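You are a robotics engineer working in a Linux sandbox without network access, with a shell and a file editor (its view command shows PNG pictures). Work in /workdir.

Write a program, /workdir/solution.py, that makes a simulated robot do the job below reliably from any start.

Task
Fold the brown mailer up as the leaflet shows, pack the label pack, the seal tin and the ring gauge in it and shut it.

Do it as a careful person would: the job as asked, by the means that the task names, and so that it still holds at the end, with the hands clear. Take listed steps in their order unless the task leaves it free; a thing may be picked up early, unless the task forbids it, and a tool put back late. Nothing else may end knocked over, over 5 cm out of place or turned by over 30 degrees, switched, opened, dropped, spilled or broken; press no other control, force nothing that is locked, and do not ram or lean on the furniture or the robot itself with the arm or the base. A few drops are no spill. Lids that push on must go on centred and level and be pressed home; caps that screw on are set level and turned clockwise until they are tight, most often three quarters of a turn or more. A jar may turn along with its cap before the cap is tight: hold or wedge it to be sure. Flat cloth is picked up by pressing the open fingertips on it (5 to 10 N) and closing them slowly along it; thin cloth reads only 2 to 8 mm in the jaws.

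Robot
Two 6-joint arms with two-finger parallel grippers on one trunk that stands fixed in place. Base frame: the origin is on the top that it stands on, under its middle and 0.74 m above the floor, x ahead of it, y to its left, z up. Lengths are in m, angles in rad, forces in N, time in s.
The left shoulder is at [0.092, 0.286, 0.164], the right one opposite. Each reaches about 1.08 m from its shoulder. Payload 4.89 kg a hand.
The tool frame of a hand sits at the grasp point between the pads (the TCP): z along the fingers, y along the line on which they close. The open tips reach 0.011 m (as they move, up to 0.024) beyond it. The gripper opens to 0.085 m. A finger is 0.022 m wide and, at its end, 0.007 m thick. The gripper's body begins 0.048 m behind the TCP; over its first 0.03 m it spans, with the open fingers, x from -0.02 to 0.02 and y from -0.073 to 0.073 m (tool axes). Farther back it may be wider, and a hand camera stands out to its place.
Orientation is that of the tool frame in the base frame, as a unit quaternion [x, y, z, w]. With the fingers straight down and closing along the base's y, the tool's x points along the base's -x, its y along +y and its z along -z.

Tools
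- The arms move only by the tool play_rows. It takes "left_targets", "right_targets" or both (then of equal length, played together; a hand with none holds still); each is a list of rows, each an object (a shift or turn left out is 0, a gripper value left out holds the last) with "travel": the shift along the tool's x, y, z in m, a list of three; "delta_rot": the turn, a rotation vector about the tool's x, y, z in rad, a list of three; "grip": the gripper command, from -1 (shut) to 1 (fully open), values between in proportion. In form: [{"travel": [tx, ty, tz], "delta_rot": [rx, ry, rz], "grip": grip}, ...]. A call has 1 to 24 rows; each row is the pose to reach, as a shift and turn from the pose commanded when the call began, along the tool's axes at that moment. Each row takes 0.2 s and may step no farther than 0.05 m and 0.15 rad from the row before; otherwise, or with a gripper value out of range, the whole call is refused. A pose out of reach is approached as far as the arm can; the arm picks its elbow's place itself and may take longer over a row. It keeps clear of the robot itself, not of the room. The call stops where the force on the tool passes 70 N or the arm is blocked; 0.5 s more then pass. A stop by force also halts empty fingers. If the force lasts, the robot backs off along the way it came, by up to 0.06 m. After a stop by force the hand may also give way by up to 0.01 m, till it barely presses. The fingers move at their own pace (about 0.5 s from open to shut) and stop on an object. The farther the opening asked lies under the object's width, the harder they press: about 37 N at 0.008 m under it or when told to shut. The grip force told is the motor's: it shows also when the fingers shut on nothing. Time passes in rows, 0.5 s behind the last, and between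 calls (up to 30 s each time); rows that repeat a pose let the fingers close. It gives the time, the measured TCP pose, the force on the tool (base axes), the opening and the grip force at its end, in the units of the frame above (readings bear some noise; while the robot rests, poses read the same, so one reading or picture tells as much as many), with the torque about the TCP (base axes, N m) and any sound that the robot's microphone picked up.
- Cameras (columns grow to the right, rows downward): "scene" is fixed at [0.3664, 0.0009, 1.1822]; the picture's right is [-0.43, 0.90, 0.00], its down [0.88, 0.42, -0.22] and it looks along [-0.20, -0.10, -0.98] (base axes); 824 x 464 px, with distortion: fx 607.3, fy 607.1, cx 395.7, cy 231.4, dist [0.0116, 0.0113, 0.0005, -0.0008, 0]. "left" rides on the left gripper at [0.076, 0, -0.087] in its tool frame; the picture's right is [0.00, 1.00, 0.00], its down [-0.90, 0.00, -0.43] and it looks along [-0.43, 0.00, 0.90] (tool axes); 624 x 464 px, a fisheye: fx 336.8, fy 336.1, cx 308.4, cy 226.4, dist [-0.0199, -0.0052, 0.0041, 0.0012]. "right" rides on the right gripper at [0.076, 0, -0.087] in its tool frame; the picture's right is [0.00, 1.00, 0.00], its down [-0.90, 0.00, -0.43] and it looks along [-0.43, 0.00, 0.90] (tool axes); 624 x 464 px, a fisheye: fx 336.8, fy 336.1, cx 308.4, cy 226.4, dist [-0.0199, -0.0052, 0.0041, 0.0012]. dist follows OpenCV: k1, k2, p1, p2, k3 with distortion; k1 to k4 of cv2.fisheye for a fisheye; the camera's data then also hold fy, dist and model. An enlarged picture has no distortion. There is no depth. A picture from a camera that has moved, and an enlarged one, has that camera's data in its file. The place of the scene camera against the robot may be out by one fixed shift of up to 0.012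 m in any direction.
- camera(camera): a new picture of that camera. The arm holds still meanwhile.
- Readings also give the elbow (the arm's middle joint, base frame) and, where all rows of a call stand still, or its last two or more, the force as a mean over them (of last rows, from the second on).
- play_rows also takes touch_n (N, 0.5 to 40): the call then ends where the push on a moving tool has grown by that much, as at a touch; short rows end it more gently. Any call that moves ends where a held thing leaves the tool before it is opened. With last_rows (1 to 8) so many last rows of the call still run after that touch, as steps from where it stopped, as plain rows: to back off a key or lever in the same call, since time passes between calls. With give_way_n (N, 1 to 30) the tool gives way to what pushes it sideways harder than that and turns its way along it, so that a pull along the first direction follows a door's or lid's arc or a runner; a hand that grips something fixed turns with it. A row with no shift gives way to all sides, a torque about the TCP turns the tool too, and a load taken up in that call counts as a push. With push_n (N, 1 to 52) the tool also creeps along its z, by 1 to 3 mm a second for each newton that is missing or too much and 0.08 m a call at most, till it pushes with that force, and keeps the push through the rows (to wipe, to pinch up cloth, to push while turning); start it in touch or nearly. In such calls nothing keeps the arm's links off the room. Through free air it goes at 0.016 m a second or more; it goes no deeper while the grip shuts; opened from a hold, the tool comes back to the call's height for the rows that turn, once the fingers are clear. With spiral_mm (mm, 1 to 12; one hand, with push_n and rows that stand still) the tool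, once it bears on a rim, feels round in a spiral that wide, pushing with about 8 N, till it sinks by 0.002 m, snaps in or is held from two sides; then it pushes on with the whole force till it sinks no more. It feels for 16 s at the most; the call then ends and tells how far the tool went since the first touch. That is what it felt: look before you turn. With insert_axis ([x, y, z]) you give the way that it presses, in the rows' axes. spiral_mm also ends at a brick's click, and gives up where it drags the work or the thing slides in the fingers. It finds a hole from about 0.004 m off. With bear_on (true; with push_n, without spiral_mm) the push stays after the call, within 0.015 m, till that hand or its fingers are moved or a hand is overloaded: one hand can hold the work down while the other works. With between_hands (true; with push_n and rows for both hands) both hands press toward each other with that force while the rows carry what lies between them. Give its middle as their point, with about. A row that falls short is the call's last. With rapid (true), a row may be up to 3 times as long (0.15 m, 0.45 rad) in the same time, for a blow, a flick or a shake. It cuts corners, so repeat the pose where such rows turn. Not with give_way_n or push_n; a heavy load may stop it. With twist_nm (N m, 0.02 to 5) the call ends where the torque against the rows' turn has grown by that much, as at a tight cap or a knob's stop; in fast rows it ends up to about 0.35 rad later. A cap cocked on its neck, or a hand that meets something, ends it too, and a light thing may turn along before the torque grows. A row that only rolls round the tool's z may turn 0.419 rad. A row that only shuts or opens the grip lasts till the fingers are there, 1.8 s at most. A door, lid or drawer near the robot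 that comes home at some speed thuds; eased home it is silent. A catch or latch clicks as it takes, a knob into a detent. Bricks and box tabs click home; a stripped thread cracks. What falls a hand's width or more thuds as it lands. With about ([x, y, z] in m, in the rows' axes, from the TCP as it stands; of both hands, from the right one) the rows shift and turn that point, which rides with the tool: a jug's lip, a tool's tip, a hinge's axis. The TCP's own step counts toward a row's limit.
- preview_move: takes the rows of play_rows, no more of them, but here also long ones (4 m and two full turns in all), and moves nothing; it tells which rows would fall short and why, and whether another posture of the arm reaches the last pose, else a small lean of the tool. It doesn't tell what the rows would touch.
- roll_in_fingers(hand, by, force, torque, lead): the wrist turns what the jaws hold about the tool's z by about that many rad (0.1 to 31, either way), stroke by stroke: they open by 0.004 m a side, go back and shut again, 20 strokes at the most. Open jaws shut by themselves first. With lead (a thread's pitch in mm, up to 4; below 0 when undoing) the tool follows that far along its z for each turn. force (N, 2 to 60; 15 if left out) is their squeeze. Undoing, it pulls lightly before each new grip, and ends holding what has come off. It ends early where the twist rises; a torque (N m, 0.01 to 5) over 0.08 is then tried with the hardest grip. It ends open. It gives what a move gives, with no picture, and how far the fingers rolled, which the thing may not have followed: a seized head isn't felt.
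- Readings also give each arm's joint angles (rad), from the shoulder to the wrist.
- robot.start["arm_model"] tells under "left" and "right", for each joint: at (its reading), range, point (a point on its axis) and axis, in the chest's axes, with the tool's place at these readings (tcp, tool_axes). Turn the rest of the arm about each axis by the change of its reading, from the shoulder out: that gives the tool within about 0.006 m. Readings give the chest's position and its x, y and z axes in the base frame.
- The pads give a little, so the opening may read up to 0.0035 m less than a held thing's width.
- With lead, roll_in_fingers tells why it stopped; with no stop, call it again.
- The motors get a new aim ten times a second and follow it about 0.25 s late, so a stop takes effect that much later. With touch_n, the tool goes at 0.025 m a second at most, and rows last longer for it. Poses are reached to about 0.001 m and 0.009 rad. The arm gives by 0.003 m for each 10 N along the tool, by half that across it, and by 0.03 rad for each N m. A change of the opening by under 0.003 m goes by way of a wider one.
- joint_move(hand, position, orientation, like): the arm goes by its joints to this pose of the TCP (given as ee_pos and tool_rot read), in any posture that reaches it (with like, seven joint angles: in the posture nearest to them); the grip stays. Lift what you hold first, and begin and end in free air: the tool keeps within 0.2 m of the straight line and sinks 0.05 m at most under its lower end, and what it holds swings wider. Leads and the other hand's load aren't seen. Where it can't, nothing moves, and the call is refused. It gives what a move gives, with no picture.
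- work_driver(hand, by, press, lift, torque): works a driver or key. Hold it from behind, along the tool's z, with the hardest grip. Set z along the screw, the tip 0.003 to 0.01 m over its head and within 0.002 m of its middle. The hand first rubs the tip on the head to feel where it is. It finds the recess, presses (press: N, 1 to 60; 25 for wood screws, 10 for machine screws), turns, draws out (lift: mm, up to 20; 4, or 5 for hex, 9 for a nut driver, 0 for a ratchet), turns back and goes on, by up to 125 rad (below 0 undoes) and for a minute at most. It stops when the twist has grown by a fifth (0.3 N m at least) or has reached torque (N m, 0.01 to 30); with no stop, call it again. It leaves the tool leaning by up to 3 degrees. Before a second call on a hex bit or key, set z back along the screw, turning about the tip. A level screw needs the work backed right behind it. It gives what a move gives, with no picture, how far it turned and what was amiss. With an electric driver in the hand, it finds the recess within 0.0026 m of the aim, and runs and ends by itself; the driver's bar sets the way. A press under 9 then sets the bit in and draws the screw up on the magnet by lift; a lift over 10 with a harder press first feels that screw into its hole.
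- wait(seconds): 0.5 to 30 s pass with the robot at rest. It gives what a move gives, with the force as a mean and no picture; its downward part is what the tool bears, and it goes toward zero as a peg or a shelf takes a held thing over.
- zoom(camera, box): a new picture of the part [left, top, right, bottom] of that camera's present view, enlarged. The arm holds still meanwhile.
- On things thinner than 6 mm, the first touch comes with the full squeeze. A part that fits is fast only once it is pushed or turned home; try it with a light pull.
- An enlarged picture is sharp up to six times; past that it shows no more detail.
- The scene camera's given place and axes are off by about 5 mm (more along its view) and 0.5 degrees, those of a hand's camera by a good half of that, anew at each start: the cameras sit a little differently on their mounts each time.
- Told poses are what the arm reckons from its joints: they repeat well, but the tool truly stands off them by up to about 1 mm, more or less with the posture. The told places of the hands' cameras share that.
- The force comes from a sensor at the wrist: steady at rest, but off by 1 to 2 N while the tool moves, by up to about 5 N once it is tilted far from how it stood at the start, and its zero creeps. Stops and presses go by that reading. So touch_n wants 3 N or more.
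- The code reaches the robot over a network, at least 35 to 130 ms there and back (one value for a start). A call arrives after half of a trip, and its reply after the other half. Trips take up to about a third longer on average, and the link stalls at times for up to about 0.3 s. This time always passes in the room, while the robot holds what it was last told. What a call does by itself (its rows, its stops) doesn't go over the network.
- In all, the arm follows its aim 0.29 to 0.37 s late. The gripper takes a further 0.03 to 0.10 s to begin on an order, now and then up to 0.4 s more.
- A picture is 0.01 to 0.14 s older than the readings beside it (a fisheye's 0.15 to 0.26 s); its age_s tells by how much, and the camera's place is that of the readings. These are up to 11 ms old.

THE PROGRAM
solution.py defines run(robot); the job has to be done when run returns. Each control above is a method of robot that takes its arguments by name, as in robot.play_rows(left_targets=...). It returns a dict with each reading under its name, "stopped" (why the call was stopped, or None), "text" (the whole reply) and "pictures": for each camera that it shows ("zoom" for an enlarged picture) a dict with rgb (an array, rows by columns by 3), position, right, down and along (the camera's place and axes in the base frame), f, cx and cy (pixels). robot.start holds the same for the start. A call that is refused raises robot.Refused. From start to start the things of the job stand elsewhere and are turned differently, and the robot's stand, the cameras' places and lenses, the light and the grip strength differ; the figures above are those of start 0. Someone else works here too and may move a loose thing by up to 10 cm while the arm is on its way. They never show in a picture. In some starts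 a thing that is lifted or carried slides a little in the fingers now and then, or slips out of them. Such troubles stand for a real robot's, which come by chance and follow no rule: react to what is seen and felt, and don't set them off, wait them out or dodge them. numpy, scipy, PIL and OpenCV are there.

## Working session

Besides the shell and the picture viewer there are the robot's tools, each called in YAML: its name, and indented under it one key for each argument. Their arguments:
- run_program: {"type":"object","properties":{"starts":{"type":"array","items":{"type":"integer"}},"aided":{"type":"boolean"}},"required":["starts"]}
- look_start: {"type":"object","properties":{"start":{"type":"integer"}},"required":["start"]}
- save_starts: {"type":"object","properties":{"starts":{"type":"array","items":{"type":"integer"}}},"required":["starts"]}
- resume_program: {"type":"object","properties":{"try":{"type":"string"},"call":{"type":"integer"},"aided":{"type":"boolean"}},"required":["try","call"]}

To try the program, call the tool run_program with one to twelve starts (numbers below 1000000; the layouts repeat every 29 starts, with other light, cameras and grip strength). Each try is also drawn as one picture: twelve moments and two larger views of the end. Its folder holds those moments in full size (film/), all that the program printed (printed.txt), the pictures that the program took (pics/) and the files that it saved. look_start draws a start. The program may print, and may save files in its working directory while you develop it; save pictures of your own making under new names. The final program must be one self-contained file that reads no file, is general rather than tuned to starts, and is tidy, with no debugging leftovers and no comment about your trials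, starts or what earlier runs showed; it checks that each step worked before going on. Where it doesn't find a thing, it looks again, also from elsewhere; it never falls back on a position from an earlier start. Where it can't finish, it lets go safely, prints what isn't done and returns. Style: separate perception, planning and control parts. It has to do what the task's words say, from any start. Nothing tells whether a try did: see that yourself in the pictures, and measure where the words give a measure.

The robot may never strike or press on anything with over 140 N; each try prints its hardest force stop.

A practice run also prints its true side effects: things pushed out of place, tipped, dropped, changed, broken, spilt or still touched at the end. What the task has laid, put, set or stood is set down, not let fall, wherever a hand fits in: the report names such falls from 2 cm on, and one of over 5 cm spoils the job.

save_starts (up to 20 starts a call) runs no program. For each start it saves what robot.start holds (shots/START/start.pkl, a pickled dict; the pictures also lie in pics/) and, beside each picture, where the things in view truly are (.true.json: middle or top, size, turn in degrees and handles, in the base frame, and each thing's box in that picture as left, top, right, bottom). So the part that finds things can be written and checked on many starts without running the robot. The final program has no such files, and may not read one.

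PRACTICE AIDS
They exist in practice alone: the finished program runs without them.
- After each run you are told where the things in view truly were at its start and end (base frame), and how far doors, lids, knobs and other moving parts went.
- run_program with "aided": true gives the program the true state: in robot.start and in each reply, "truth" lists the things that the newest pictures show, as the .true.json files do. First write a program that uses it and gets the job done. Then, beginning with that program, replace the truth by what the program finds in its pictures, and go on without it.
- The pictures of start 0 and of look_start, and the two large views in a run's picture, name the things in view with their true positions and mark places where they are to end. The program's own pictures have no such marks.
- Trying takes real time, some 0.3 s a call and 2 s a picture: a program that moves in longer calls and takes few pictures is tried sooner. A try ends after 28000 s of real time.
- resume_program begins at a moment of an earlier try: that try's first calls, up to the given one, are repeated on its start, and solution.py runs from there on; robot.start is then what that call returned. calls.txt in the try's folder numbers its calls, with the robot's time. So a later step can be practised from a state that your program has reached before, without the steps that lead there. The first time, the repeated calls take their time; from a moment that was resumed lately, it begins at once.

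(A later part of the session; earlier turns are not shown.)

```bash
cd /workdir && cat src/c2_keys.py
```

```text
# ---- strokes ----

TIP_CLEAR = 0.3  # a fingertip that catches a flat edge stays this far above the table


def push_key(world, crease, angle, spot, gap=0.0):
    """The shut fingertips on the outer face of a flap folded to angle; spot is on the flat blank.
    They should point at the face, but behind a back ear there may only be room to hook round its end."""
    angles = {crease: angle}
    frame = panel_frames({**world.angles, **angles})[crease]
    normal = -frame[:3, 2]
    along = ANY_WAY.transpose(0, 2, 1) @ normal
    give = 2.5 * along ** 2 @ (0.4, 1.0, 0.3)
    places = tip_places(ANY_WAY, apply(frame, (*spot, 0)), normal, gap or -give)
    weight = 15 if 'back ear' in crease and angle < 45 else 60
    cost = weight * np.clip(0.3 + along[:, 2], 0, None) ** 2 + along[:, 1] ** 2 + lean_cost(ANY_WAY, (0, 0), 0.5)
    return Key(ANY_WAY, places, cost, 0, angles, family(crease) + (PANELS[crease].parent,))


def lift_keys(world, crease, edge, outward, folds):
    """An upright fingertip that bears on a flap's free edge and takes it up along its arc."""
    outward = np.array([*outward, 0.0]) / np.hypot(*outward)
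    across = np.cross(UP, outward)[:2]
    heading = np.degrees(np.arctan2(outward[1], outward[0]))
    rotations = leaning([across * lean for lean in range(-20, 21, 5)], (heading, heading + 180))
    level = tip_places(rotations, UP * TIP_CLEAR, UP) + 11 * outward
    keys = []
    for fold in folds:
        frame = panel_frames({**world.angles, crease: fold})[crease]
        point = apply(frame, (*edge, 0)) - UP * np.interp(fold, (36, 60), (0, 12))
        keys.append(Key(rotations, level + point, lean_cost(rotations, (0, 0), 8), 0, {crease: fold},
                        family(crease) + ('table',)))
    return keys


def edge_key(world, crease, angle, edge, gap=0.0, overlap=16):
    """The side of the shut fingers against the free edge of a flap that stands off the table."""
    frame = panel_frames({**world.angles, crease: angle})[crease]
    away = PANELS[crease].out
    along = abs(ANY_WAY.transpose(0, 2, 1) @ away)
    half = np.maximum(along[:, :2] @ (11, 5.7), along[:, :2] @ (7, 12.7)) - 1.5 * along[:, 1] ** 2
    places = apply(frame, (*edge, 0)) + (half + gap)[:, None] * away - (24 - overlap) * ANY_WAY[:, :, 2]
    cost = lean_cost(ANY_WAY, 10 * away[:2], 2) + 60 * np.clip(ANY_WAY[:, :, 2] @ away, 0, None) ** 2
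    return Key(ANY_WAY, places, cost, 0, {crease: angle}, family(crease))


def roll_keys(world, side):
    """The fingers raise a side wall, open, roll it over the ears and squeeze it upright.
    The leading finger pushes; the trailing one ends outside and keeps the outer wall up.
    At the end they rise, since the tabs would jam on the floor if the wall were dragged down.
    The camera is kept to the front, away from the lid; at first the wrist may have to skew the fingers for that."""
    sign, outer = SIDES[side], f'{side} outer wall'
    touching = family(outer) + (f'{side} front ear', f'{side} back ear')

    def key(fold, roll, along, opening, thick, beyond=0, lean=0):
        """A spot of the leading finger (thick: from its pad; beyond: from its tip) on the inner wall."""
        first = min(0.8 * roll, 90)
        angles = {outer: fold, f'{side} wall top': first, f'{side} inner wall': roll - first}
        spot = apply(panel_frames(angles)[f'{side} inner wall'], (sign * (167.1 + along), -2, 0))
        rotations = leaning([(sign * lean, y) for y in range(-20, 1, 5)], range(240, 301, 5) if roll < 100 else [270])
        outward = rotations[:, :, 1] * np.sign(sign * rotations[:, :1, 1])
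        opening = 95.5 - abs(spot[0]) if opening is None else opening
        places = (spot + (opening / 2 + thick) * outward + (beyond - tip_reach(opening)) * rotations[:, :, 2]
                  + np.outer(11 * abs(rotations[:, 2, 0]), UP) * (beyond == 0))
        cost = lean_cost(rotations, (sign * lean, -5), 3) + (10 + opening) * rotations[:, 1, 1] ** 2
        return Key(rotations, places, cost, opening, angles, touching + ('deep',) * (roll > 130))
    start = world.angles[outer]
    keys = [key(start, 0, 64, 0, 30, 28, 15)._replace(touching=())]
    keys += [key(fold, 0, 64, opening, 10.5, 26, lean) for fold, opening, lean in zip(
        np.linspace(start, 90, 7), (0, 0, 0, 16, 32, 48, 64), (15, 15, 15, 10, 5, 0, 0))]
    keys += [key(90, roll, along, 64, thick) for roll, along, thick in (
        (20, 44, 10), (40, 44, 6), (65, 45, 5), (90, 47, 3), (105, 48, 0))]
    return keys + [key(90, roll, along, None, 0)
                   for roll, along in ((120, 50), (140, 56), (156, 58), (168, 53), (180, 46))]


def shut_keys(world, sign):
    """The open fingers astride the lid's front edge: the rear one brings the lid down, and the front one
    folds the tuck flap in, so that it enters behind the front wall. The hand leans to its own side (sign)."""
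    def key(lid, tuck, on_lid, on_tuck=None, lean=0, opening=0, gaps=(0, 0)):
        angles = {'lid': lid, 'tuck flap': tuck, 'back wall': world.angles['back wall'] if any(gaps) else 90}
        frames = panel_frames({**world.angles, **angles})
        rear = apply(frames['lid'], (0, 233 - on_lid, -gaps[0]))
        span = opening * turn((1, 0, 0), -lean) @ (0, -1, 0)
        if on_tuck:
            span = apply(frames['tuck flap'], (0, 233 + on_tuck, -gaps[1])) - rear
        opening = np.linalg.norm(span)
        y, x = span / opening, np.array([1.0, 0, 0])
        rotations = np.array([turn(y, tilt) @ np.column_stack([x * flip, y * flip, np.cross(x, y)])
                              for tilt in range(-25, 26, 5) for flip in (1, -1)])
        z = rotations[:, :, 2]
        places = rear + span / 2 - tip_reach(opening) * z - 11 * abs(z[:, :1]) * np.cross(x, y)
        return Key(rotations, places, 30 * (z[:, 0] + 0.34 * sign) ** 2, opening, angles, ('lid', 'tuck flap'))
    start, rest = world.angles['lid'], world.angles['tuck flap']
    return ([key(start, rest, -10, 36, gaps=(11, 6)), key(start, 80, 12, 37, gaps=(7, 0))]
            + [key(max(lid, start), tuck, on_lid, on_tuck) for lid, tuck, on_lid, on_tuck in (
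                (8, 82, 17, 39), (22, 84, 25, 40), (36, 88, 32, 40), (50, 96, 38, 40), (50, 110, 38, 38),
                (50, 124, 38, 36), (57, 123, 38, 35), (64, 118, 38, 32), (68, 114, 38, 30))]
            + [key(lid, tuck, 36, lean=lean, opening=opening) for lid, tuck, lean, opening in (
                (69, 101, -17, 50), (72, 98, -3, 66), (80, 93, 0, 70), (87, 90, 0, 70), (93, 90, 0, 70))])


# ---- holding, carrying, looking ----

def plan_hold(hand, spot, lean, scenes, with_other=False):
    """The shut fingertips on a part of the blank that lies flat."""
    if apply(scenes[0].box, (*spot, 0))[0] > scenes[0].table_edge - 2:
        raise Blocked('there is no table under the hold')
    flat = [name for name, frame in panel_frames(scenes[0].angles).items() if frame[2, 2] > 0.99]
    places = tip_places(ANY_WAY, np.array([*spot, CARD]), UP)
    cost = lean_cost(ANY_WAY, lean, 3) + 30 * np.clip(0.8 + ANY_WAY[:, 2, 2], 0, None)
    return plan_fixed(hand, Key(ANY_WAY, places, cost, 0, {}, (*flat, 'table')), 'floor', scenes, with_other)[1][0]


def plan_rim_hold(world, hand):
    """The shut fingertips on the top of a side wall, just outside the lid's way."""
    sign = world.sign(hand)
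    rotations = leaning([(sign * x, y) for x in (5, 10, 15, 20) for y in range(-20, 21, 10)], (0, 180))
    places = (sign * 99.0, -5, 70.5) - 24 * rotations[:, :, 2]
    key = Key(rotations, places, lean_cost(rotations, (sign * 12, 0), 2), 0, {},
              family(f'{world.side(hand)} outer wall'))
    return plan_fixed(hand, key, 'floor', [world.imagine(angles={'lid': lid}) for lid in (0, 25, 52)])[1][0]


def plan_pinch(hand, panel, scenes, spots, with_other=True):
    """The fingers either side of the front wall or the tuck flap, from its free edge: a pose for each scene."""
    sign, frame = scenes[-1].sign(hand), panel_frames(scenes[0].angles)[panel]
    depth, crease = (-88, 'front wall') if panel == 'front wall' else (262, 'back wall')
    upright = leaning([(x, 0) for x in range(-40, 41, 10)], (0, 180))
    rotations = np.tile(frame[:3, :3] @ folded(crease, -90)[:3, :3] @ upright, (len(spots), 1, 1))
    tips = np.repeat(apply(frame, [(sign * x, depth, CARD / 2) for x in spots]), len(upright), 0)
    cost = np.tile(lean_cost(upright, (0, 0), 1), len(spots))
    key = Key(rotations, tips - 24 * rotations[:, :, 2], cost, 20, {}, (panel,))
    return plan_fixed(hand, key, panel, scenes, with_other)[1]


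def plan_retreat(hand, at, ways, now, later):
    """Where the first of some straight ways from a pose ends that is free now, and whose end stays free later."""
    for way in ways:
        poses = np.array([shifted(at, share * way) for share in (0.25, 0.5, 0.75, 1)])
        if np.isfinite(pose_costs(now, hand, poses, 0).sum() + pose_costs(later, hand, poses[-1], 0)[0]):
            return poses[-1]
    raise Blocked(f'the {hand} hand could not get away')


def plan_drag(world, hand, goal):
    """The open fingertips on the flat blank's floor, going about twice as far as it should: two poses.
    They are drawn across the line on which they close, since along it they give and may wedge."""
    rotations, way = leaning([(0, 0)], range(0, 360, 10)), apply(np.linalg.inv(world.box), goal[:3, 3])
    rotations = rotations[abs(rotations[:, :, 1] @ way) <= 0.2 * np.linalg.norm(way)]
    key = Key(rotations, (0, 0, CARD + tip_reach(MAX_OPENING)), np.zeros(len(rotations)), MAX_OPENING, {},
              (*PANELS, 'table'))
    scenes = [world.imagine(between(world.box, goal, share)) for share in (-0.4, 1.4)]
    return plan_fixed(hand, key, 'floor', scenes, False)[1]


Carry = namedtuple('Carry', 'cost hand pick place grasp')
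Shove = namedtuple('Shove', 'cost hand poses')


def grasp_pose(name, lean, flip, along):
    """The tool in a thing's frame: across its width, somewhere along its length, the wrist leaning that way too."""
    rotation = leaning([(lean, 0)], (flip,))[0]
    height = 5 + 11 * abs(rotation[2, 0])
    tips = np.array([along, 0, height - 5 * rotation[2, 2]])
    return pose(rotation, tips - (tip_reach(SIZES[name][1]) - 5) * rotation[:, 2])


def above(at, rise):
    """A pose over another, drawn back a little along the tool."""
    return shifted(at, rise * UP - 0.3 * rise * at[..., :3, 2])


def pick_opening(name):
    return SIZES[name][1] + 13


def plan_carry(world, hand, name, targets):
    """The cheapest grasp that suits both where a thing lies and one of the targets (frames for it)."""
    def costs(poses, touching):
        flat = [pose_costs(world, hand, each, pick_opening(name), ('table', 'floor', *touching)) for each in poses]
        return sum(flat).reshape(poses[0].shape[:2])

    def joints(poses):
        return joints_for(hand, poses)[0].reshape(*poses.shape[:2], 6)
    is_round = SIZES[name][0] == SIZES[name][1]
    lying = world.things[name] @ pose([turn(UP, yaw) for yaw in range(0, 360, 15 if is_round else 180)])
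    beneath = [other for other, at in world.things.items() if apart(at, world.things[name])[0] < 45]
    ways = np.array(list(itertools.product(range(0, 61, 5), (0, 180), (0,) if is_round else (0, -12, 12, 24))))
    grasps = np.array([grasp_pose(name, *way) for way in ways])
    picks = lying[:, None] @ grasps
    to_pick = costs([shifted(picks, rise * UP) for rise in (0, 45)], beneath)
    to_pick += ways[:, 0] / 20 + np.maximum(ways[:, 0] - 40, 0) / 3 + abs(ways[:, 2]) / 10
    usable = np.isfinite(to_pick).any(0)
    if not usable.any():
        return Carry(np.inf, hand, None, None, None)
    grasps, picks, places = grasps[usable], picks[:, usable], targets[:, None] @ grasps[usable]
    swing = ((joints(picks)[:, None] - joints(places)) ** 2).sum(-1)
    total = to_pick[:, None, usable] + costs([above(places, rise) for rise in (0, 25, 55)], SIZES) + 0.2 * swing
    i, j, k = np.unravel_index(total.argmin(), total.shape)
    return Carry(total[i, j, k], hand, picks[i, k], places[j, k], grasps[k])


def plan_shove(world, hand, name):
    """The shut fingertips push a thing along the table, the way that it gains the most room."""
    thing, best = world.things[name], Shove(np.inf, hand, None)
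    body = apply(thing, thing_spheres(name)[:, :3]) - thing[:3, 3]
    for heading, aside in itertools.product(yaw_of(thing) + np.arange(0, 360, 45), (0, -15, 15)):
        ahead, left, _ = turn(UP, heading).T
        room = spot_room(world, name, thing[:3, 3] + np.outer((25, 50, 75), ahead), [world.box] * 2)
        if room[-1] > -25 and room[1] >= min(room[0], 0):
            rotations = leaning([lean for lean in LEANS if np.hypot(*lean) < 46], heading + np.arange(0, 360, 90))
            behind = thing[:3, 3] + ((body @ ahead).min() - 26) * ahead + aside * left
            start = pose(rotations, tip_places(rotations, behind, UP, 4))
            stops = [shifted(start, by) for by in (30 * UP, 0, 45 * ahead, 85 * ahead, 75 * ahead + 30 * UP)]
            cost = lean_cost(rotations, (0, 0), 1) + abs(aside) / 10 - min(room[-1], 30) / 5
            for number, stop in enumerate(stops):
                cost += pose_costs(world, hand, stop, 0, ('table',) if number < 2 else ('table', name))
            if cost.min() < best.cost:
                best = Shove(cost.min(), hand, [stop[cost.argmin()] for stop in stops])
    return best


def swung_aside(hand):
    """Poses in which an idle arm points in various directions, high over the table."""
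    return tool_poses(hand, ASIDE)


def plan_view(world, hand, target, heading, height, distance, roll=0):
    """A pose whose camera looks at a point from about this heading (base frame), angle of height and distance.
    The point lies above the fingers in the picture; roll 0 has the picture upright."""
    views, costs = [], []
    for turned, raised, rolled in itertools.product(range(-30, 31, 10), range(-10, 21, 5), range(-180, 180, 15)):
        level = turn(UP, heading + turned) @ np.array([[0.0, 0, -1], [1, 0, 0], [0, -1, 0]])
        axes = level @ turn((1, 0, 0), -(height + raised)) @ turn(UP, rolled)
        views.append(pose(axes @ turn((1, 0, 0), -6), target - distance * axes[:, 2]))
        off = (rolled - roll + 180) % 360 - 180
        costs.append((turned / 15) ** 2 + (raised / 8) ** 2 + (off / 40) ** 2)
    poses = np.array(views) @ np.linalg.inv(CAMERA_MOUNT)
    swing = ((joints_for(hand, poses)[0] - world.joints[hand]) ** 2).sum(1)
    costs = np.array(costs) + 0.1 * swing + 8 * (1 + poses[:, 2, 2])
    best = np.argsort(costs)[:900]
    costs = costs[best] + 3 * pose_costs(world, hand, poses[best], MAX_OPENING, with_other=False)
    if not np.isfinite(costs).any():
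        raise Failed(f'the {hand} camera has no room')
    return poses[best[costs.argmin()]]


# ---- where to work ----

def flat_distance(world, places, points):
    """How near the spread blank comes to points on the table as it slides through some places."""
    boxes = [between(a, b, share) for a, b in zip(places, places[1:]) for share in np.linspace(0, 1, 12)]
    local = np.array([apply(np.linalg.inv(box), points)[:, :2] for box in boxes])
    raised = family('lid') if world.angles['back wall'] > 20 else ()
    return np.min([(local @ normals.T - offsets).max(-1)
                   for name, (normals, offsets) in EDGES.items() if name not in raised], (0, 1))


def in_the_way(world, places):
    """The things that the blank would meet if it slid through these places."""
    return [name for name, at in world.things.items() if not world.is_packed(name)
            and flat_distance(world, places, apply(at, thing_spheres(name)[:, :3])).min() < 22]


def cleared(world, places):
    """A copy of the world without the things that are in the blank's way."""
    other, gone = world.imagine(), in_the_way(world, places)
    other.things = {name: at for name, at in world.things.items() if name not in gone}
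    return other


def is_steady(world):
    """Whether the mailer stays on the table by itself."""
    rim = on_panels(placed_panels(world.box, world.angles), RIM_PANEL, RIM_PLACE)
    return max(rim[:, 0].mean(), world.box[0, 3]) < world.table_edge - 17


def plan_places(world):
    """The mailer's home, about midway between the arms and on the table by a good margin, and before it,
    if the table reaches that far, a place far enough ahead for the lid to clear the mast as it is raised."""
    if world.walled or world.table_edge < 335:
        return [flat_pose(world.table_edge - (197 if world.walled else 25), 0, 90)]
    x = min(np.clip(world.table_edge - 55, 325, 370), world.table_edge - 25)
    options = [[flat_pose(max(x, 353), y, 90), flat_pose(x, y, 90)] for y in (0, -20, 20, -40, 40)]
    return min(options[:5 if x > 335 else 3], key=lambda places: len(in_the_way(world, [world.box, *places])))


def roomy_places(world, step, yaws):
    """Places on a grid where the mailer, as it is now, lies steady and clear of the robot, the nearest first."""
    xs = np.arange(min(world.table_edge - 25, 370), 110, -step)
    places = [flat_pose(*place) for place in grid(xs, np.arange(-240, 241, step), yaws)]
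    for place in sorted(places, key=lambda place: way_length(world.box, place)):
        if is_steady(world.imagine(place)) and card_slack(world.imagine(place)) > 10:
            yield place


def plan_route(world, goal):
    """The places through which the mailer is slid to a goal; round the things, if there is such a way."""
    stops = [world.box, goal, *roomy_places(world, 40, range(0, 360, 30))]
    spots, yaws = np.array([stop[:2, 3] for stop in stops]), np.radians([yaw_of(stop) for stop in stops])
    turns = np.arccos(np.cos(yaws[:, None] - yaws))
    costs = (np.linalg.norm(spots[:, None] - spots, axis=-1) + 130 * turns + 150) * (turns < 1.7)

    def is_free(i, j, past_things):
        scenes = cleared(world, [stops[i], stops[j]]).imagine(stops[i]).sliding(stops[j])
        if past_things and len(scenes[0].things) < len(world.things):
            return False
        rooms = [card_slack(scene) for scene in scenes]
        if min(rooms) < min(rooms[0] - 1, rooms[-1] - 1, 8):
            return False
        for hand in HANDS:
            with contextlib.suppress(Blocked):
                return bool(plan_pinch(hand, 'front wall', scenes, (30, 45), False))
        return False
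    for past_things in (True, False):
        with contextlib.suppress(Blocked):
            if not (past_things and in_the_way(world, [goal, goal])):
                legs = cheapest_route(costs.copy(), lambda i, j: is_free(i, j, past_things), 'the mailer')
                return [stops[j] for _, j in legs]
    raise Blocked('the mailer cannot be slid to its place')


def spot_room(world, name, spots, places):
    """Room to spare for a thing at spots on the table: from the blank's way, the robot, the edges and the others."""
    radius = np.hypot(*SIZES[name]) / 2
    rooms = [flat_distance(world, places, spots) - radius - 12, world.table_edge - spots[:, 0] - radius - 10,
             spots[:, 1] - world.table_ends[0] - radius - 10, world.table_ends[1] - spots[:, 1] - radius - 10,
             np.linalg.norm(spots[:, :2], axis=1) - 130, spots[:, 0] + 5]
    rooms += [np.linalg.norm((spots - SHOULDER * MIRROR[hand])[:, :2], axis=1) - 190 for hand in HANDS]
    rooms += [np.linalg.norm(spots - at[:3, 3], axis=1) - radius - SIZES[other][0] / 2 - 20
              for other, at in world.things.items() if other != name]
    return np.min(rooms, 0)


def free_spots(world, name, places):
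    """Frames for a thing on the table, near it and with room around."""
    spots = grid(np.arange(0, 460, 10), np.arange(-680, 681, 10), [0.0])
    room = spot_room(world, name, spots, places)
    spots, room = spots[room > 0], room[room > 0]
    if not len(spots):
        raise Failed(f'there is no free place for the {name}')
    best = np.argsort(np.linalg.norm(spots - world.things[name][:3, 3], axis=1) - 8 * np.minimum(room, 20))[:24:4]
    return np.array([pose(turn(UP, yaw), spot) for spot in spots[best] for yaw in range(0, 360, 30)])
```

```bash
cd /workdir && cat dev/fake.py && cat src/d_control.py && cat src/z_run.py && cat dev/B dev/Z dev/FA
```

```text
"""kinematic stand-in for the robot, to try the planning offline"""
import pickle, json, time, sys
def load_solution():
    g={}; exec(compile(open(__import__('os').environ.get('SOL','/workdir/solution.py')).read(),'solution.py','exec'),g); return g
class Fake:
    class Refused(Exception): pass
    def __init__(s,g,start,box=None):
        import numpy as np
        s.g=g; s.np=np; d=pickle.load(open(f'/workdir/shots/{start}/start.pkl','rb')); T={}
        sys.path.insert(0,'/workdir/dev'); import layouts; T=layouts.truth(start)
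        T={k:v for k,v in T.items() if not k.startswith('brown mailer ')}
        if box: T['brown mailer'].update(centre=[box[0]/1000,box[1]/1000,.002],yaw=box[2])
        d['truth']=list(T.values()); s.start=d; s.state={k:v for k,v in d.items() if k!='pictures'}; s.state['text']=''; s.state['stopped']=None
        s.cmd={h:g['pose'](g['Rotation'].from_quat(d[h+'_tool_rot']).as_matrix(),1000*np.array(d[h+'_ee_pos'])) for h in g['HANDS']}
        s.trace=[]
        g['Arms'].press=lambda *a,**k:0.0
    def pinch(s,h):
        import inspect
        names=[f.function for f in inspect.stack(0)]
        if 'drive_home' in names and 'unpinch' not in names: s.state['text']='click click'
        return ('pinch' in names or 'lead' in names or 'start_back' in names) and 'travel' not in names
    def put(s,h,T):
        g=s.g; s.cmd[h]=T; q,room=g['joints_for'](h,T)
        if room[0]<0: print('   FAKE: out of range',h,q)
        s.state.update({h+'_ee_pos':(T[:3,3]/1000).tolist(),h+'_tool_rot':g['Rotation'].from_matrix(T[:3,:3]).as_quat().tolist(),h+'_joint angles':s.np.insert(q[0],2,0).tolist()})
    def play_rows(s,**k):
        s.state['text']=''
        g=s.g; np=s.np
        for h in g['HANDS']:
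            rows=k.get(h+'_targets')
            if rows:
                C=s.cmd[h]; prev=C
                for r in rows:
                    T=C@g['pose'](g['Rotation'].from_rotvec(r['delta_rot']).as_matrix(),1000*np.array(r['travel']))
                    d,a=g['apart'](prev,T); assert d<50 and a<0.15,(d,a); prev=T
                s.put(h,T); w=(rows[-1]['grip']+1)/2*0.085; was=s.state[h+'_grip_width']; s.state[h+'_grip_width']=0.052 if w==0 and (was==0.052 or 0.0645<was<0.0665 and T[2,3]<75) else (0.0095 if s.state.update() or s.pinch(h) and s.state["text"] else 0.003) if w==0 and s.pinch(h) else w; s.state['time']+=0.2*len(rows)+0.7
        return dict(s.state)
    def joint_move(s,hand,position,orientation,like=None):
        s.put(hand,s.g['pose'](s.g['Rotation'].from_quat(orientation).as_matrix(),1000*s.np.array(position))); return dict(s.state)
    def wait(s,seconds): s.state['text']=''; s.state['time']+=seconds; return dict(s.state)
    def zoom(s,**k): return dict(s.state)
    def camera(s,**k): return dict(s.state,pictures=s.start['pictures'])
if __name__=='__main__':
    g=load_solution(); t=time.time()
    box=[float(v) for v in sys.argv[2].split(',')] if len(sys.argv)>2 else None
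    import os; g['FAKE']=True; g['WHY']=bool(os.environ.get('WHY'))
    import inspect, numpy as np; g['LAYOUTS']={0:g['LAYOUTS'][int(sys.argv[1])%29]}
    play=g['Arms'].play
    def audit(arms,hand,rows):
        w=arms.world; T=np.array([r[0] for r in rows]); q,room=g['joints_for'](hand,T); p=g['arm_points'](hand,q); o=max(r[1] for r in rows)
        a,b,r=mine=g['arm_capsules'](p,0); i,j=g['OWN_PAIRS']; O=g['OTHER'][hand]
        sp=g['hand_spheres'](min(r_[1] for r_ in rows)); c=sp[:,:3]@np.stack([p['x'],p['y'],p['z']],1)+p['tcp'][:,None]
        k=dict(own=(g['segment_gaps'](a[:,i],b[:,i],a[:,j],b[:,j])-r[i]-r[j]).min()-42,mast=g['capsule_gap'](mine,g['MAST']).min()-8,
          other=g['capsule_gap'](mine,g['arm_capsules'](g['arm_points'](O,w.joints[O]))).min()-15,limit=100*room.min(),
          foot=(np.maximum(np.hypot(c[...,0]-60,abs(c[...,1])-420)-103,c[...,2]-164)-sp[:,3]).min(),
          leaflet=min((w.from_leaflet(c)-sp[:,3]).min(),w.from_leaflet(p['wrist2']).min()-45,w.from_leaflet(p['wrist3']).min()-45))
        bad={n:round(float(v)) for n,v in k.items() if v<0}
        if bad: print('AUDIT',hand,bad,[f.function for f in inspect.stack(0)[1:5]])
        play(arms,hand,rows)
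    g['Arms'].play=audit
    F=Fake(g,int(sys.argv[1]),box); g['run'](F); import resource; print('MB',resource.getrusage(resource.RUSAGE_SELF).ru_maxrss//1024,'cpu',round(time.time()-t,1),'sim',round(F.state['time']))

# ======================================================================================
# Control
# ======================================================================================

ROW_TIME = 0.2


class Arms:
    """Moves the hands along poses in the base frame and keeps the world's arms up to date."""

    def __init__(self, robot, world):
        self.robot, self.world, self.reading, self.clicks = robot, world, {}, 0
        self.note(robot.start)
        self.aim = {hand: self.pose(hand) for hand in HANDS}
        self.asked = dict(world.opening)

    def note(self, reply):
        self.reading = {**{k: v for k, v in self.reading.items() if 'mean' not in k}, **reply}
        self.clicks += reply.get('text', '').count('click')
        for hand in HANDS:
            self.world.joints[hand] = np.delete(self.reading[f'{hand}_joint angles'], 2)
            self.world.opening[hand] = np.clip(1000 * self.reading[f'{hand}_grip_width'], 0, MAX_OPENING)
        return reply

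    def pose(self, hand):
        return pose(Rotation.from_quat(self.reading[f'{hand}_tool_rot']).as_matrix(),
                    1000 * np.array(self.reading[f'{hand}_ee_pos']))

    def force(self, hand):
        return np.array(self.reading.get(f'{hand}_mean force', self.reading[f'{hand}_ft_force']))

    def wait(self, seconds):
        self.note(self.robot.wait(seconds=seconds))

    def settle(self, hand):
        """Make the robot's commanded pose the known one; only in free air."""
        here = self.pose(hand)
        self.note(self.robot.joint_move(hand=hand, position=(here[:3, 3] / 1000).tolist(),
                                        orientation=Rotation.from_matrix(here[:3, :3]).as_quat().tolist(),
                                        like=list(self.reading[f'{hand}_joint angles'])))
        self.aim[hand] = here

    def play(self, hand, rows):
        """Play rows of (pose, opening). A force stop or a row that falls short is a failure; card that
        slides off the fingers ends a call too, and then the rest is played (grips are checked elsewhere)."""
        while rows:
            batch, back = rows[:24], np.linalg.inv(self.aim[hand])
            targets = [{'travel': ((back @ frame)[:3, 3] / 1000).tolist(),
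                        'delta_rot': Rotation.from_matrix((back @ frame)[:3, :3]).as_rotvec().tolist(),
                        'grip': float(np.clip(2 * opening / MAX_OPENING - 1, -1, 1))} for frame, opening in batch]
            reply = self.note(self.robot.play_rows(**{f'{hand}_targets': targets}))
            self.aim[hand], self.asked[hand] = batch[-1]
            stopped, other = reply['stopped'], OTHER[hand]
            if stopped:
                kept, self.aim = self.aim[other], {each: self.pose(each) for each in HANDS}
                row = re.search(r'row (\d+)', stopped)
                if 'held thing' not in stopped:
                    raise Failed(f'the {hand} hand was stopped: {stopped}')
                if hand in self.world.loads:
                    raise Slipped(f'a thing slipped out of the {hand} hand')
                if apart(kept, self.aim[other])[0] > 1:
                    self.move(other, [kept], 10)
                done = int(row[1]) if row else len(batch)
                rows = self.rows((self.aim[hand], batch[done - 1][1]), [batch[done - 1]], 60) + rows[done:]
            elif 'short' in reply['text'] or apart(self.pose(hand), self.aim[hand])[0] > 25:
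                self.aim[hand] = self.pose(hand)
                raise Blocked(f'the {hand} arm fell short of its way')
            else:
                rows = rows[24:]

    def rows(self, start, stops, speed):
        """Rows that lead from start through the stops, all (pose, opening), at a speed in mm/s."""
        rows = []
        for (a, opening_a), (b, opening_b) in zip([start] + stops, stops):
            distance, angle = apart(a, b)
            count = int(np.ceil(max(distance / speed / ROW_TIME, angle / min(0.14, 0.003 * speed), 1e-3)))
            rows += [(between(a, b, k / count), opening_a + (opening_b - opening_a) * k / count)
                     for k in range(1, count + 1)]
        return rows

    def move(self, hand, stops, speed=60, stay=0):
        """Go through poses or (pose, opening) pairs in straight lines, then stay for some rows."""
        pairs = []
        for stop in stops:
            pairs.append(stop if isinstance(stop, tuple) else (stop, pairs[-1][1] if pairs else self.asked[hand]))
        self.play(hand, self.rows((self.aim[hand], self.asked[hand]), pairs, speed) + pairs[-1:] * stay)

    def nudge(self, hand, by, speed=60, stay=0):
        self.move(hand, [shifted(self.aim[hand], by)], speed, stay)

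    def grip(self, hand, opening):
        self.play(hand, [(self.aim[hand], opening)] * 2)

    def travel(self, hand, goal, opening=None):
        """Go through free air to a pose, slowly where there is little room. The fingers shut before, or open after."""
        now = self.world.opening[hand]
        opening = self.asked[hand] if opening is None else opening
        width = min(opening, self.asked[hand])
        if width < self.asked[hand] and slack(self.world, hand, self.world.joints[hand][None], now)[0] < 20:
            self.grip(hand, width)
            if self.world.opening[hand] > width + 2:
                self.grip(hand, now)
                raise Failed(f'the {hand} fingers are not clear')
        rows, last = [], self.aim[hand]
        for poses, spare in plan_travel(self.world, hand, goal, now if hand in self.world.loads else width):
            for k in range(1, len(poses)):
                distance, angle = apart(last, poses[min(k + 1, len(poses) - 1)])
                share = np.clip(spare[max(0, k - 4):k + 12].min() / 22, 0.3, 1)
                if k == len(poses) - 1 or distance > 44 * share or angle > 0.135 * share ** 0.5:
                    rows += self.rows((last, width), [(poses[k], width)], 240)
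                    last = poses[k]
            rows.append(rows[-1])
        self.play(hand, rows + [(goal, opening)] * (1 + 2 * (opening > width)))

    def press(self, hand, direction, newtons, unloaded, most=14):
        """Creep along a direction until the hand pushes with this force; returns the way gone, or None."""
        gone = 0.0
        while True:
            missing = newtons + (self.force(hand) - unloaded) @ direction
            if missing < 0.15 * newtons:
                return gone
            if gone >= most:
                return None
            step = float(np.clip(missing / 2.8, 0.8, 5))
            self.nudge(hand, direction * step, speed=10, stay=2)
            gone += step

    def push(self, hand, direction, newtons, unloaded, most=14):
        gone = self.press(hand, direction, newtons, unloaded, most)
        if gone is None:
            raise Failed(f'the {hand} hand feels nothing where the card should be')
        return gone


class ImaginedArms(Arms):
    """Arms that move only in an imagined world, and feel there what they expect."""

    def __init__(self, arms, world):
        self.world, self.aim, self.asked, self.clicks = world, dict(arms.aim), dict(arms.asked), 0

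    def pose(self, hand):
        return self.aim[hand]

    def force(self, hand):
        return np.zeros(3)

    def wait(self, seconds):
        pass

    def play(self, hand, rows):
        self.aim[hand], self.asked[hand] = rows[-1]
        self.world.joints[hand], self.world.opening[hand] = joints_for(hand, self.aim[hand])[0][0], self.asked[hand]

    def press(self, *_):
        return 0.0


def run(robot):
    job = Job(robot)
    steps = [('find the mailer and the things', job.survey), ('fold the mailer up', job.raise_walls)]
    steps += [(f'pack the {name}', lambda name=name, layer=layer: job.pack(name, layer))
              for layer, name in enumerate(SIZES)]
    steps += [('shut the mailer', job.close)]
    while steps:
        try:
            steps[0][1]()
        except (Failed, robot.Refused) as trouble:
            print(f'Giving up: {trouble}. Not done: ' + '; '.join(what for what, _ in steps))
            job.back_off()
            with contextlib.suppress(Failed):
                job.let_go()
            return
        steps.pop(0)
    print('The mailer is folded, packed and shut.')
#!/bin/bash
# B [extra files]: dev build (with logging layer)
cd /workdir; P=""; [ -f src/b_perception.py ] && P=src/b_perception.py
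cat src/a_model.py $P src/c_plan.py src/c2_keys.py src/d_control.py src/e_job.py src/z_run.py src/y_dev.py "$@" > solution.py; python3 -m py_compile solution.py
#!/usr/bin/env python3
"""final build: no dev layer, no log calls"""
import re, py_compile
text=''.join(open(f'/workdir/src/{n}.py').read() for n in 'a_model b_perception c_plan c2_keys d_control e_job z_run'.split())
text=re.sub(r'(?m)^ *self\.log\(.*\n','',text); text=re.sub(r'(?m); self\.log\(.*$','',text)
assert 'self.log' not in text
open('/workdir/solution.py','w').write(text); py_compile.compile('/workdir/solution.py')
for i,l in enumerate(text.split('\n')):
    if len(l)>120: print(i+1,len(l),l.strip()[:70])
print(len(text.split('\n')),'lines')
#!/bin/bash
# offline run over layouts
cd /workdir; export OMP_NUM_THREADS=1; mkdir -p /tmp/fa; cp solution.py /tmp/fa/sol.py
echo ${@:-$(seq 0 28)} | tr ' ' '\n' | xargs -P${J:-2} -I{} sh -c 'SOL=/tmp/fa/sol.py /usr/bin/env python3 dev/fake.py {} > /tmp/fa/{}.txt 2>&1'
for s in ${@:-$(seq 0 28)}; do echo "$s: $(grep -v -E '^(==|The mailer is)' /tmp/fa/$s.txt | uniq | tail -7 | cut -c1-170 | tr '\n' '|' | sed 's/Not done[^|]*//')"; done
```

```bash
cd /workdir && sed -n 1,140p src/a_model.py
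```

```text
"""Fold the mailer, pack the three things in it and shut it.

Lengths are in mm and angles in degrees, except for joint angles and at the robot's interface.
The box frame lies under the middle of the mailer's floor: X to the box's right, Y towards the lid.
The parts of this file: models, perception, planning, control, the job.
"""
import contextlib
import copy
import functools
import itertools
import re
from collections import namedtuple

import cv2
import numpy as np
from scipy.optimize import least_squares
from scipy.sparse.csgraph import dijkstra
from scipy.spatial.transform import Rotation

# ======================================================================================
# Models: frames, the card, the arms
# ======================================================================================

HANDS = ('left', 'right')
OTHER = {'left': 'right', 'right': 'left'}
SIDES = {'left': -1, 'right': 1}
UP = np.array([0.0, 0.0, 1.0])


class Failed(Exception):
    """A step could not be planned or did not work."""


class Blocked(Failed):
    """There is no room for an arm or the card to get where it should."""


class Slipped(Failed):
    """A thing is not in the fingers."""


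def pose(rotation=np.eye(3), position=(0, 0, 0)):
    """4x4 frame(s) from rotation(s) and position(s)."""
    rotation, position = np.asarray(rotation, float), np.asarray(position, float)
    frame = np.zeros(np.broadcast_shapes(rotation.shape[:-2], position.shape[:-1]) + (4, 4))
    frame[..., :3, :3], frame[..., :3, 3], frame[..., 3, 3] = rotation, position, 1
    return frame


def turn(axis, angle):
    return Rotation.from_rotvec(np.radians(angle) * np.asarray(axis, float)).as_matrix()


def turn_about(point, axis, angle):
    spin = turn(axis, angle)
    return pose(spin, point - spin @ np.asarray(point, float))


def flat_pose(x, y, yaw):
    return pose(turn(UP, yaw), (x, y, 0))


def yaw_of(frame):
    return np.degrees(np.arctan2(frame[1, 0], frame[0, 0]))


def apply(frame, points):
    return np.asarray(points, float) @ frame[:3, :3].T + frame[:3, 3]


def shifted(frame, by):
    return pose(frame[..., :3, :3], frame[..., :3, 3] + by)


def apart(a, b):
    """Distance and angle (rad) between two frames."""
    return np.linalg.norm(a[:3, 3] - b[:3, 3]), Rotation.from_matrix(a[:3, :3].T @ b[:3, :3]).magnitude()


def way_length(a, b):
    """About how far the blank's ends move between two of its places."""
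    return np.dot(apart(a, b), (1, 130))


def between(a, b, share):
    spin = Rotation.from_matrix(a[:3, :3].T @ b[:3, :3]).as_rotvec()
    return pose(a[:3, :3] @ Rotation.from_rotvec(spin * share).as_matrix(),
                a[:3, 3] + (b[:3, 3] - a[:3, 3]) * share)


# ---- the card ----

CARD = 3.0
Panel = namedtuple('Panel', 'parent out hinge outline')  # out: from the hinge to the free edge


def rectangle(x0, x1, y0, y1):
    return [(x0, y0), (x1, y0), (x1, y1), (x0, y1)]


def cut_panels():
    """The blank as it lies flat, each panel after its parent."""
    panels = {
        'floor': (None, (0, 0), 0, rectangle(-93.3, 93.3, -56.5, 56.5)),
        'front wall': ('floor', (0, -1), 56.5, rectangle(-90, 90, -123, -56.5)),
        'back wall': ('floor', (0, 1), 56.5, rectangle(-90, 90, 56.5, 123.5)),
        'lid': ('back wall', (0, 1), 123.5, rectangle(-82, 82, 123.5, 233)),
        'tuck flap': ('lid', (0, 1), 233, [(-77, 233), (77, 233), (77, 273), (71.1, 287.1), (57, 293),
                                           (-57, 293), (-71.1, 287.1), (-77, 273)]),
    }
    ear = np.array([(90, 59.5), (141.5, 59.5), (141.5, 105), (118, 119), (90, 121)])
    wing = [(82, 126), (104, 131), (122, 143), (134, 158), (139.5, 172), (139.5, 205), (82, 226)]
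    for side, sign in SIDES.items():
        for name, parent, hinge, outline in (
                ('front ear', 'front wall', 90, ear * (1, -1)),
                ('back ear', 'back wall', 90, ear),
                ('lid wing', 'lid', 82, wing),
                ('outer wall', 'floor', 93.3, rectangle(93.3, 160.3, -57.5, 57.5)),
                ('wall top', f'{side} outer wall', 160.3, rectangle(160.3, 167.1, -54, 54)),
                ('inner wall', f'{side} wall top', 167.1, rectangle(167.1, 231, -51, 51))):
            panels[f'{side} {name}'] = (parent, (sign, 0), hinge, np.array(outline) * (sign, 1))
    return {name: Panel(parent, np.array([*out, 0.0]), hinge, np.array(outline, float))
            for name, (parent, out, hinge, outline) in panels.items()}


def edge_lines(outline):
    """Outward normals and offsets of a convex outline's edges."""
    run = np.roll(outline, -1, 0) - outline
    normals = run[:, ::-1] * (1, -1) / np.linalg.norm(run, axis=1)[:, None]
    normals *= np.sign(((outline - outline.mean(0)) * normals).sum(1))[:, None]
    return normals, (normals * outline).sum(1)


PANELS = cut_panels()
EDGES = {name: edge_lines(panel.outline) for name, panel in PANELS.items()}


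def family(crease):
    """A panel and all that hangs on it."""
    names = [crease]
```

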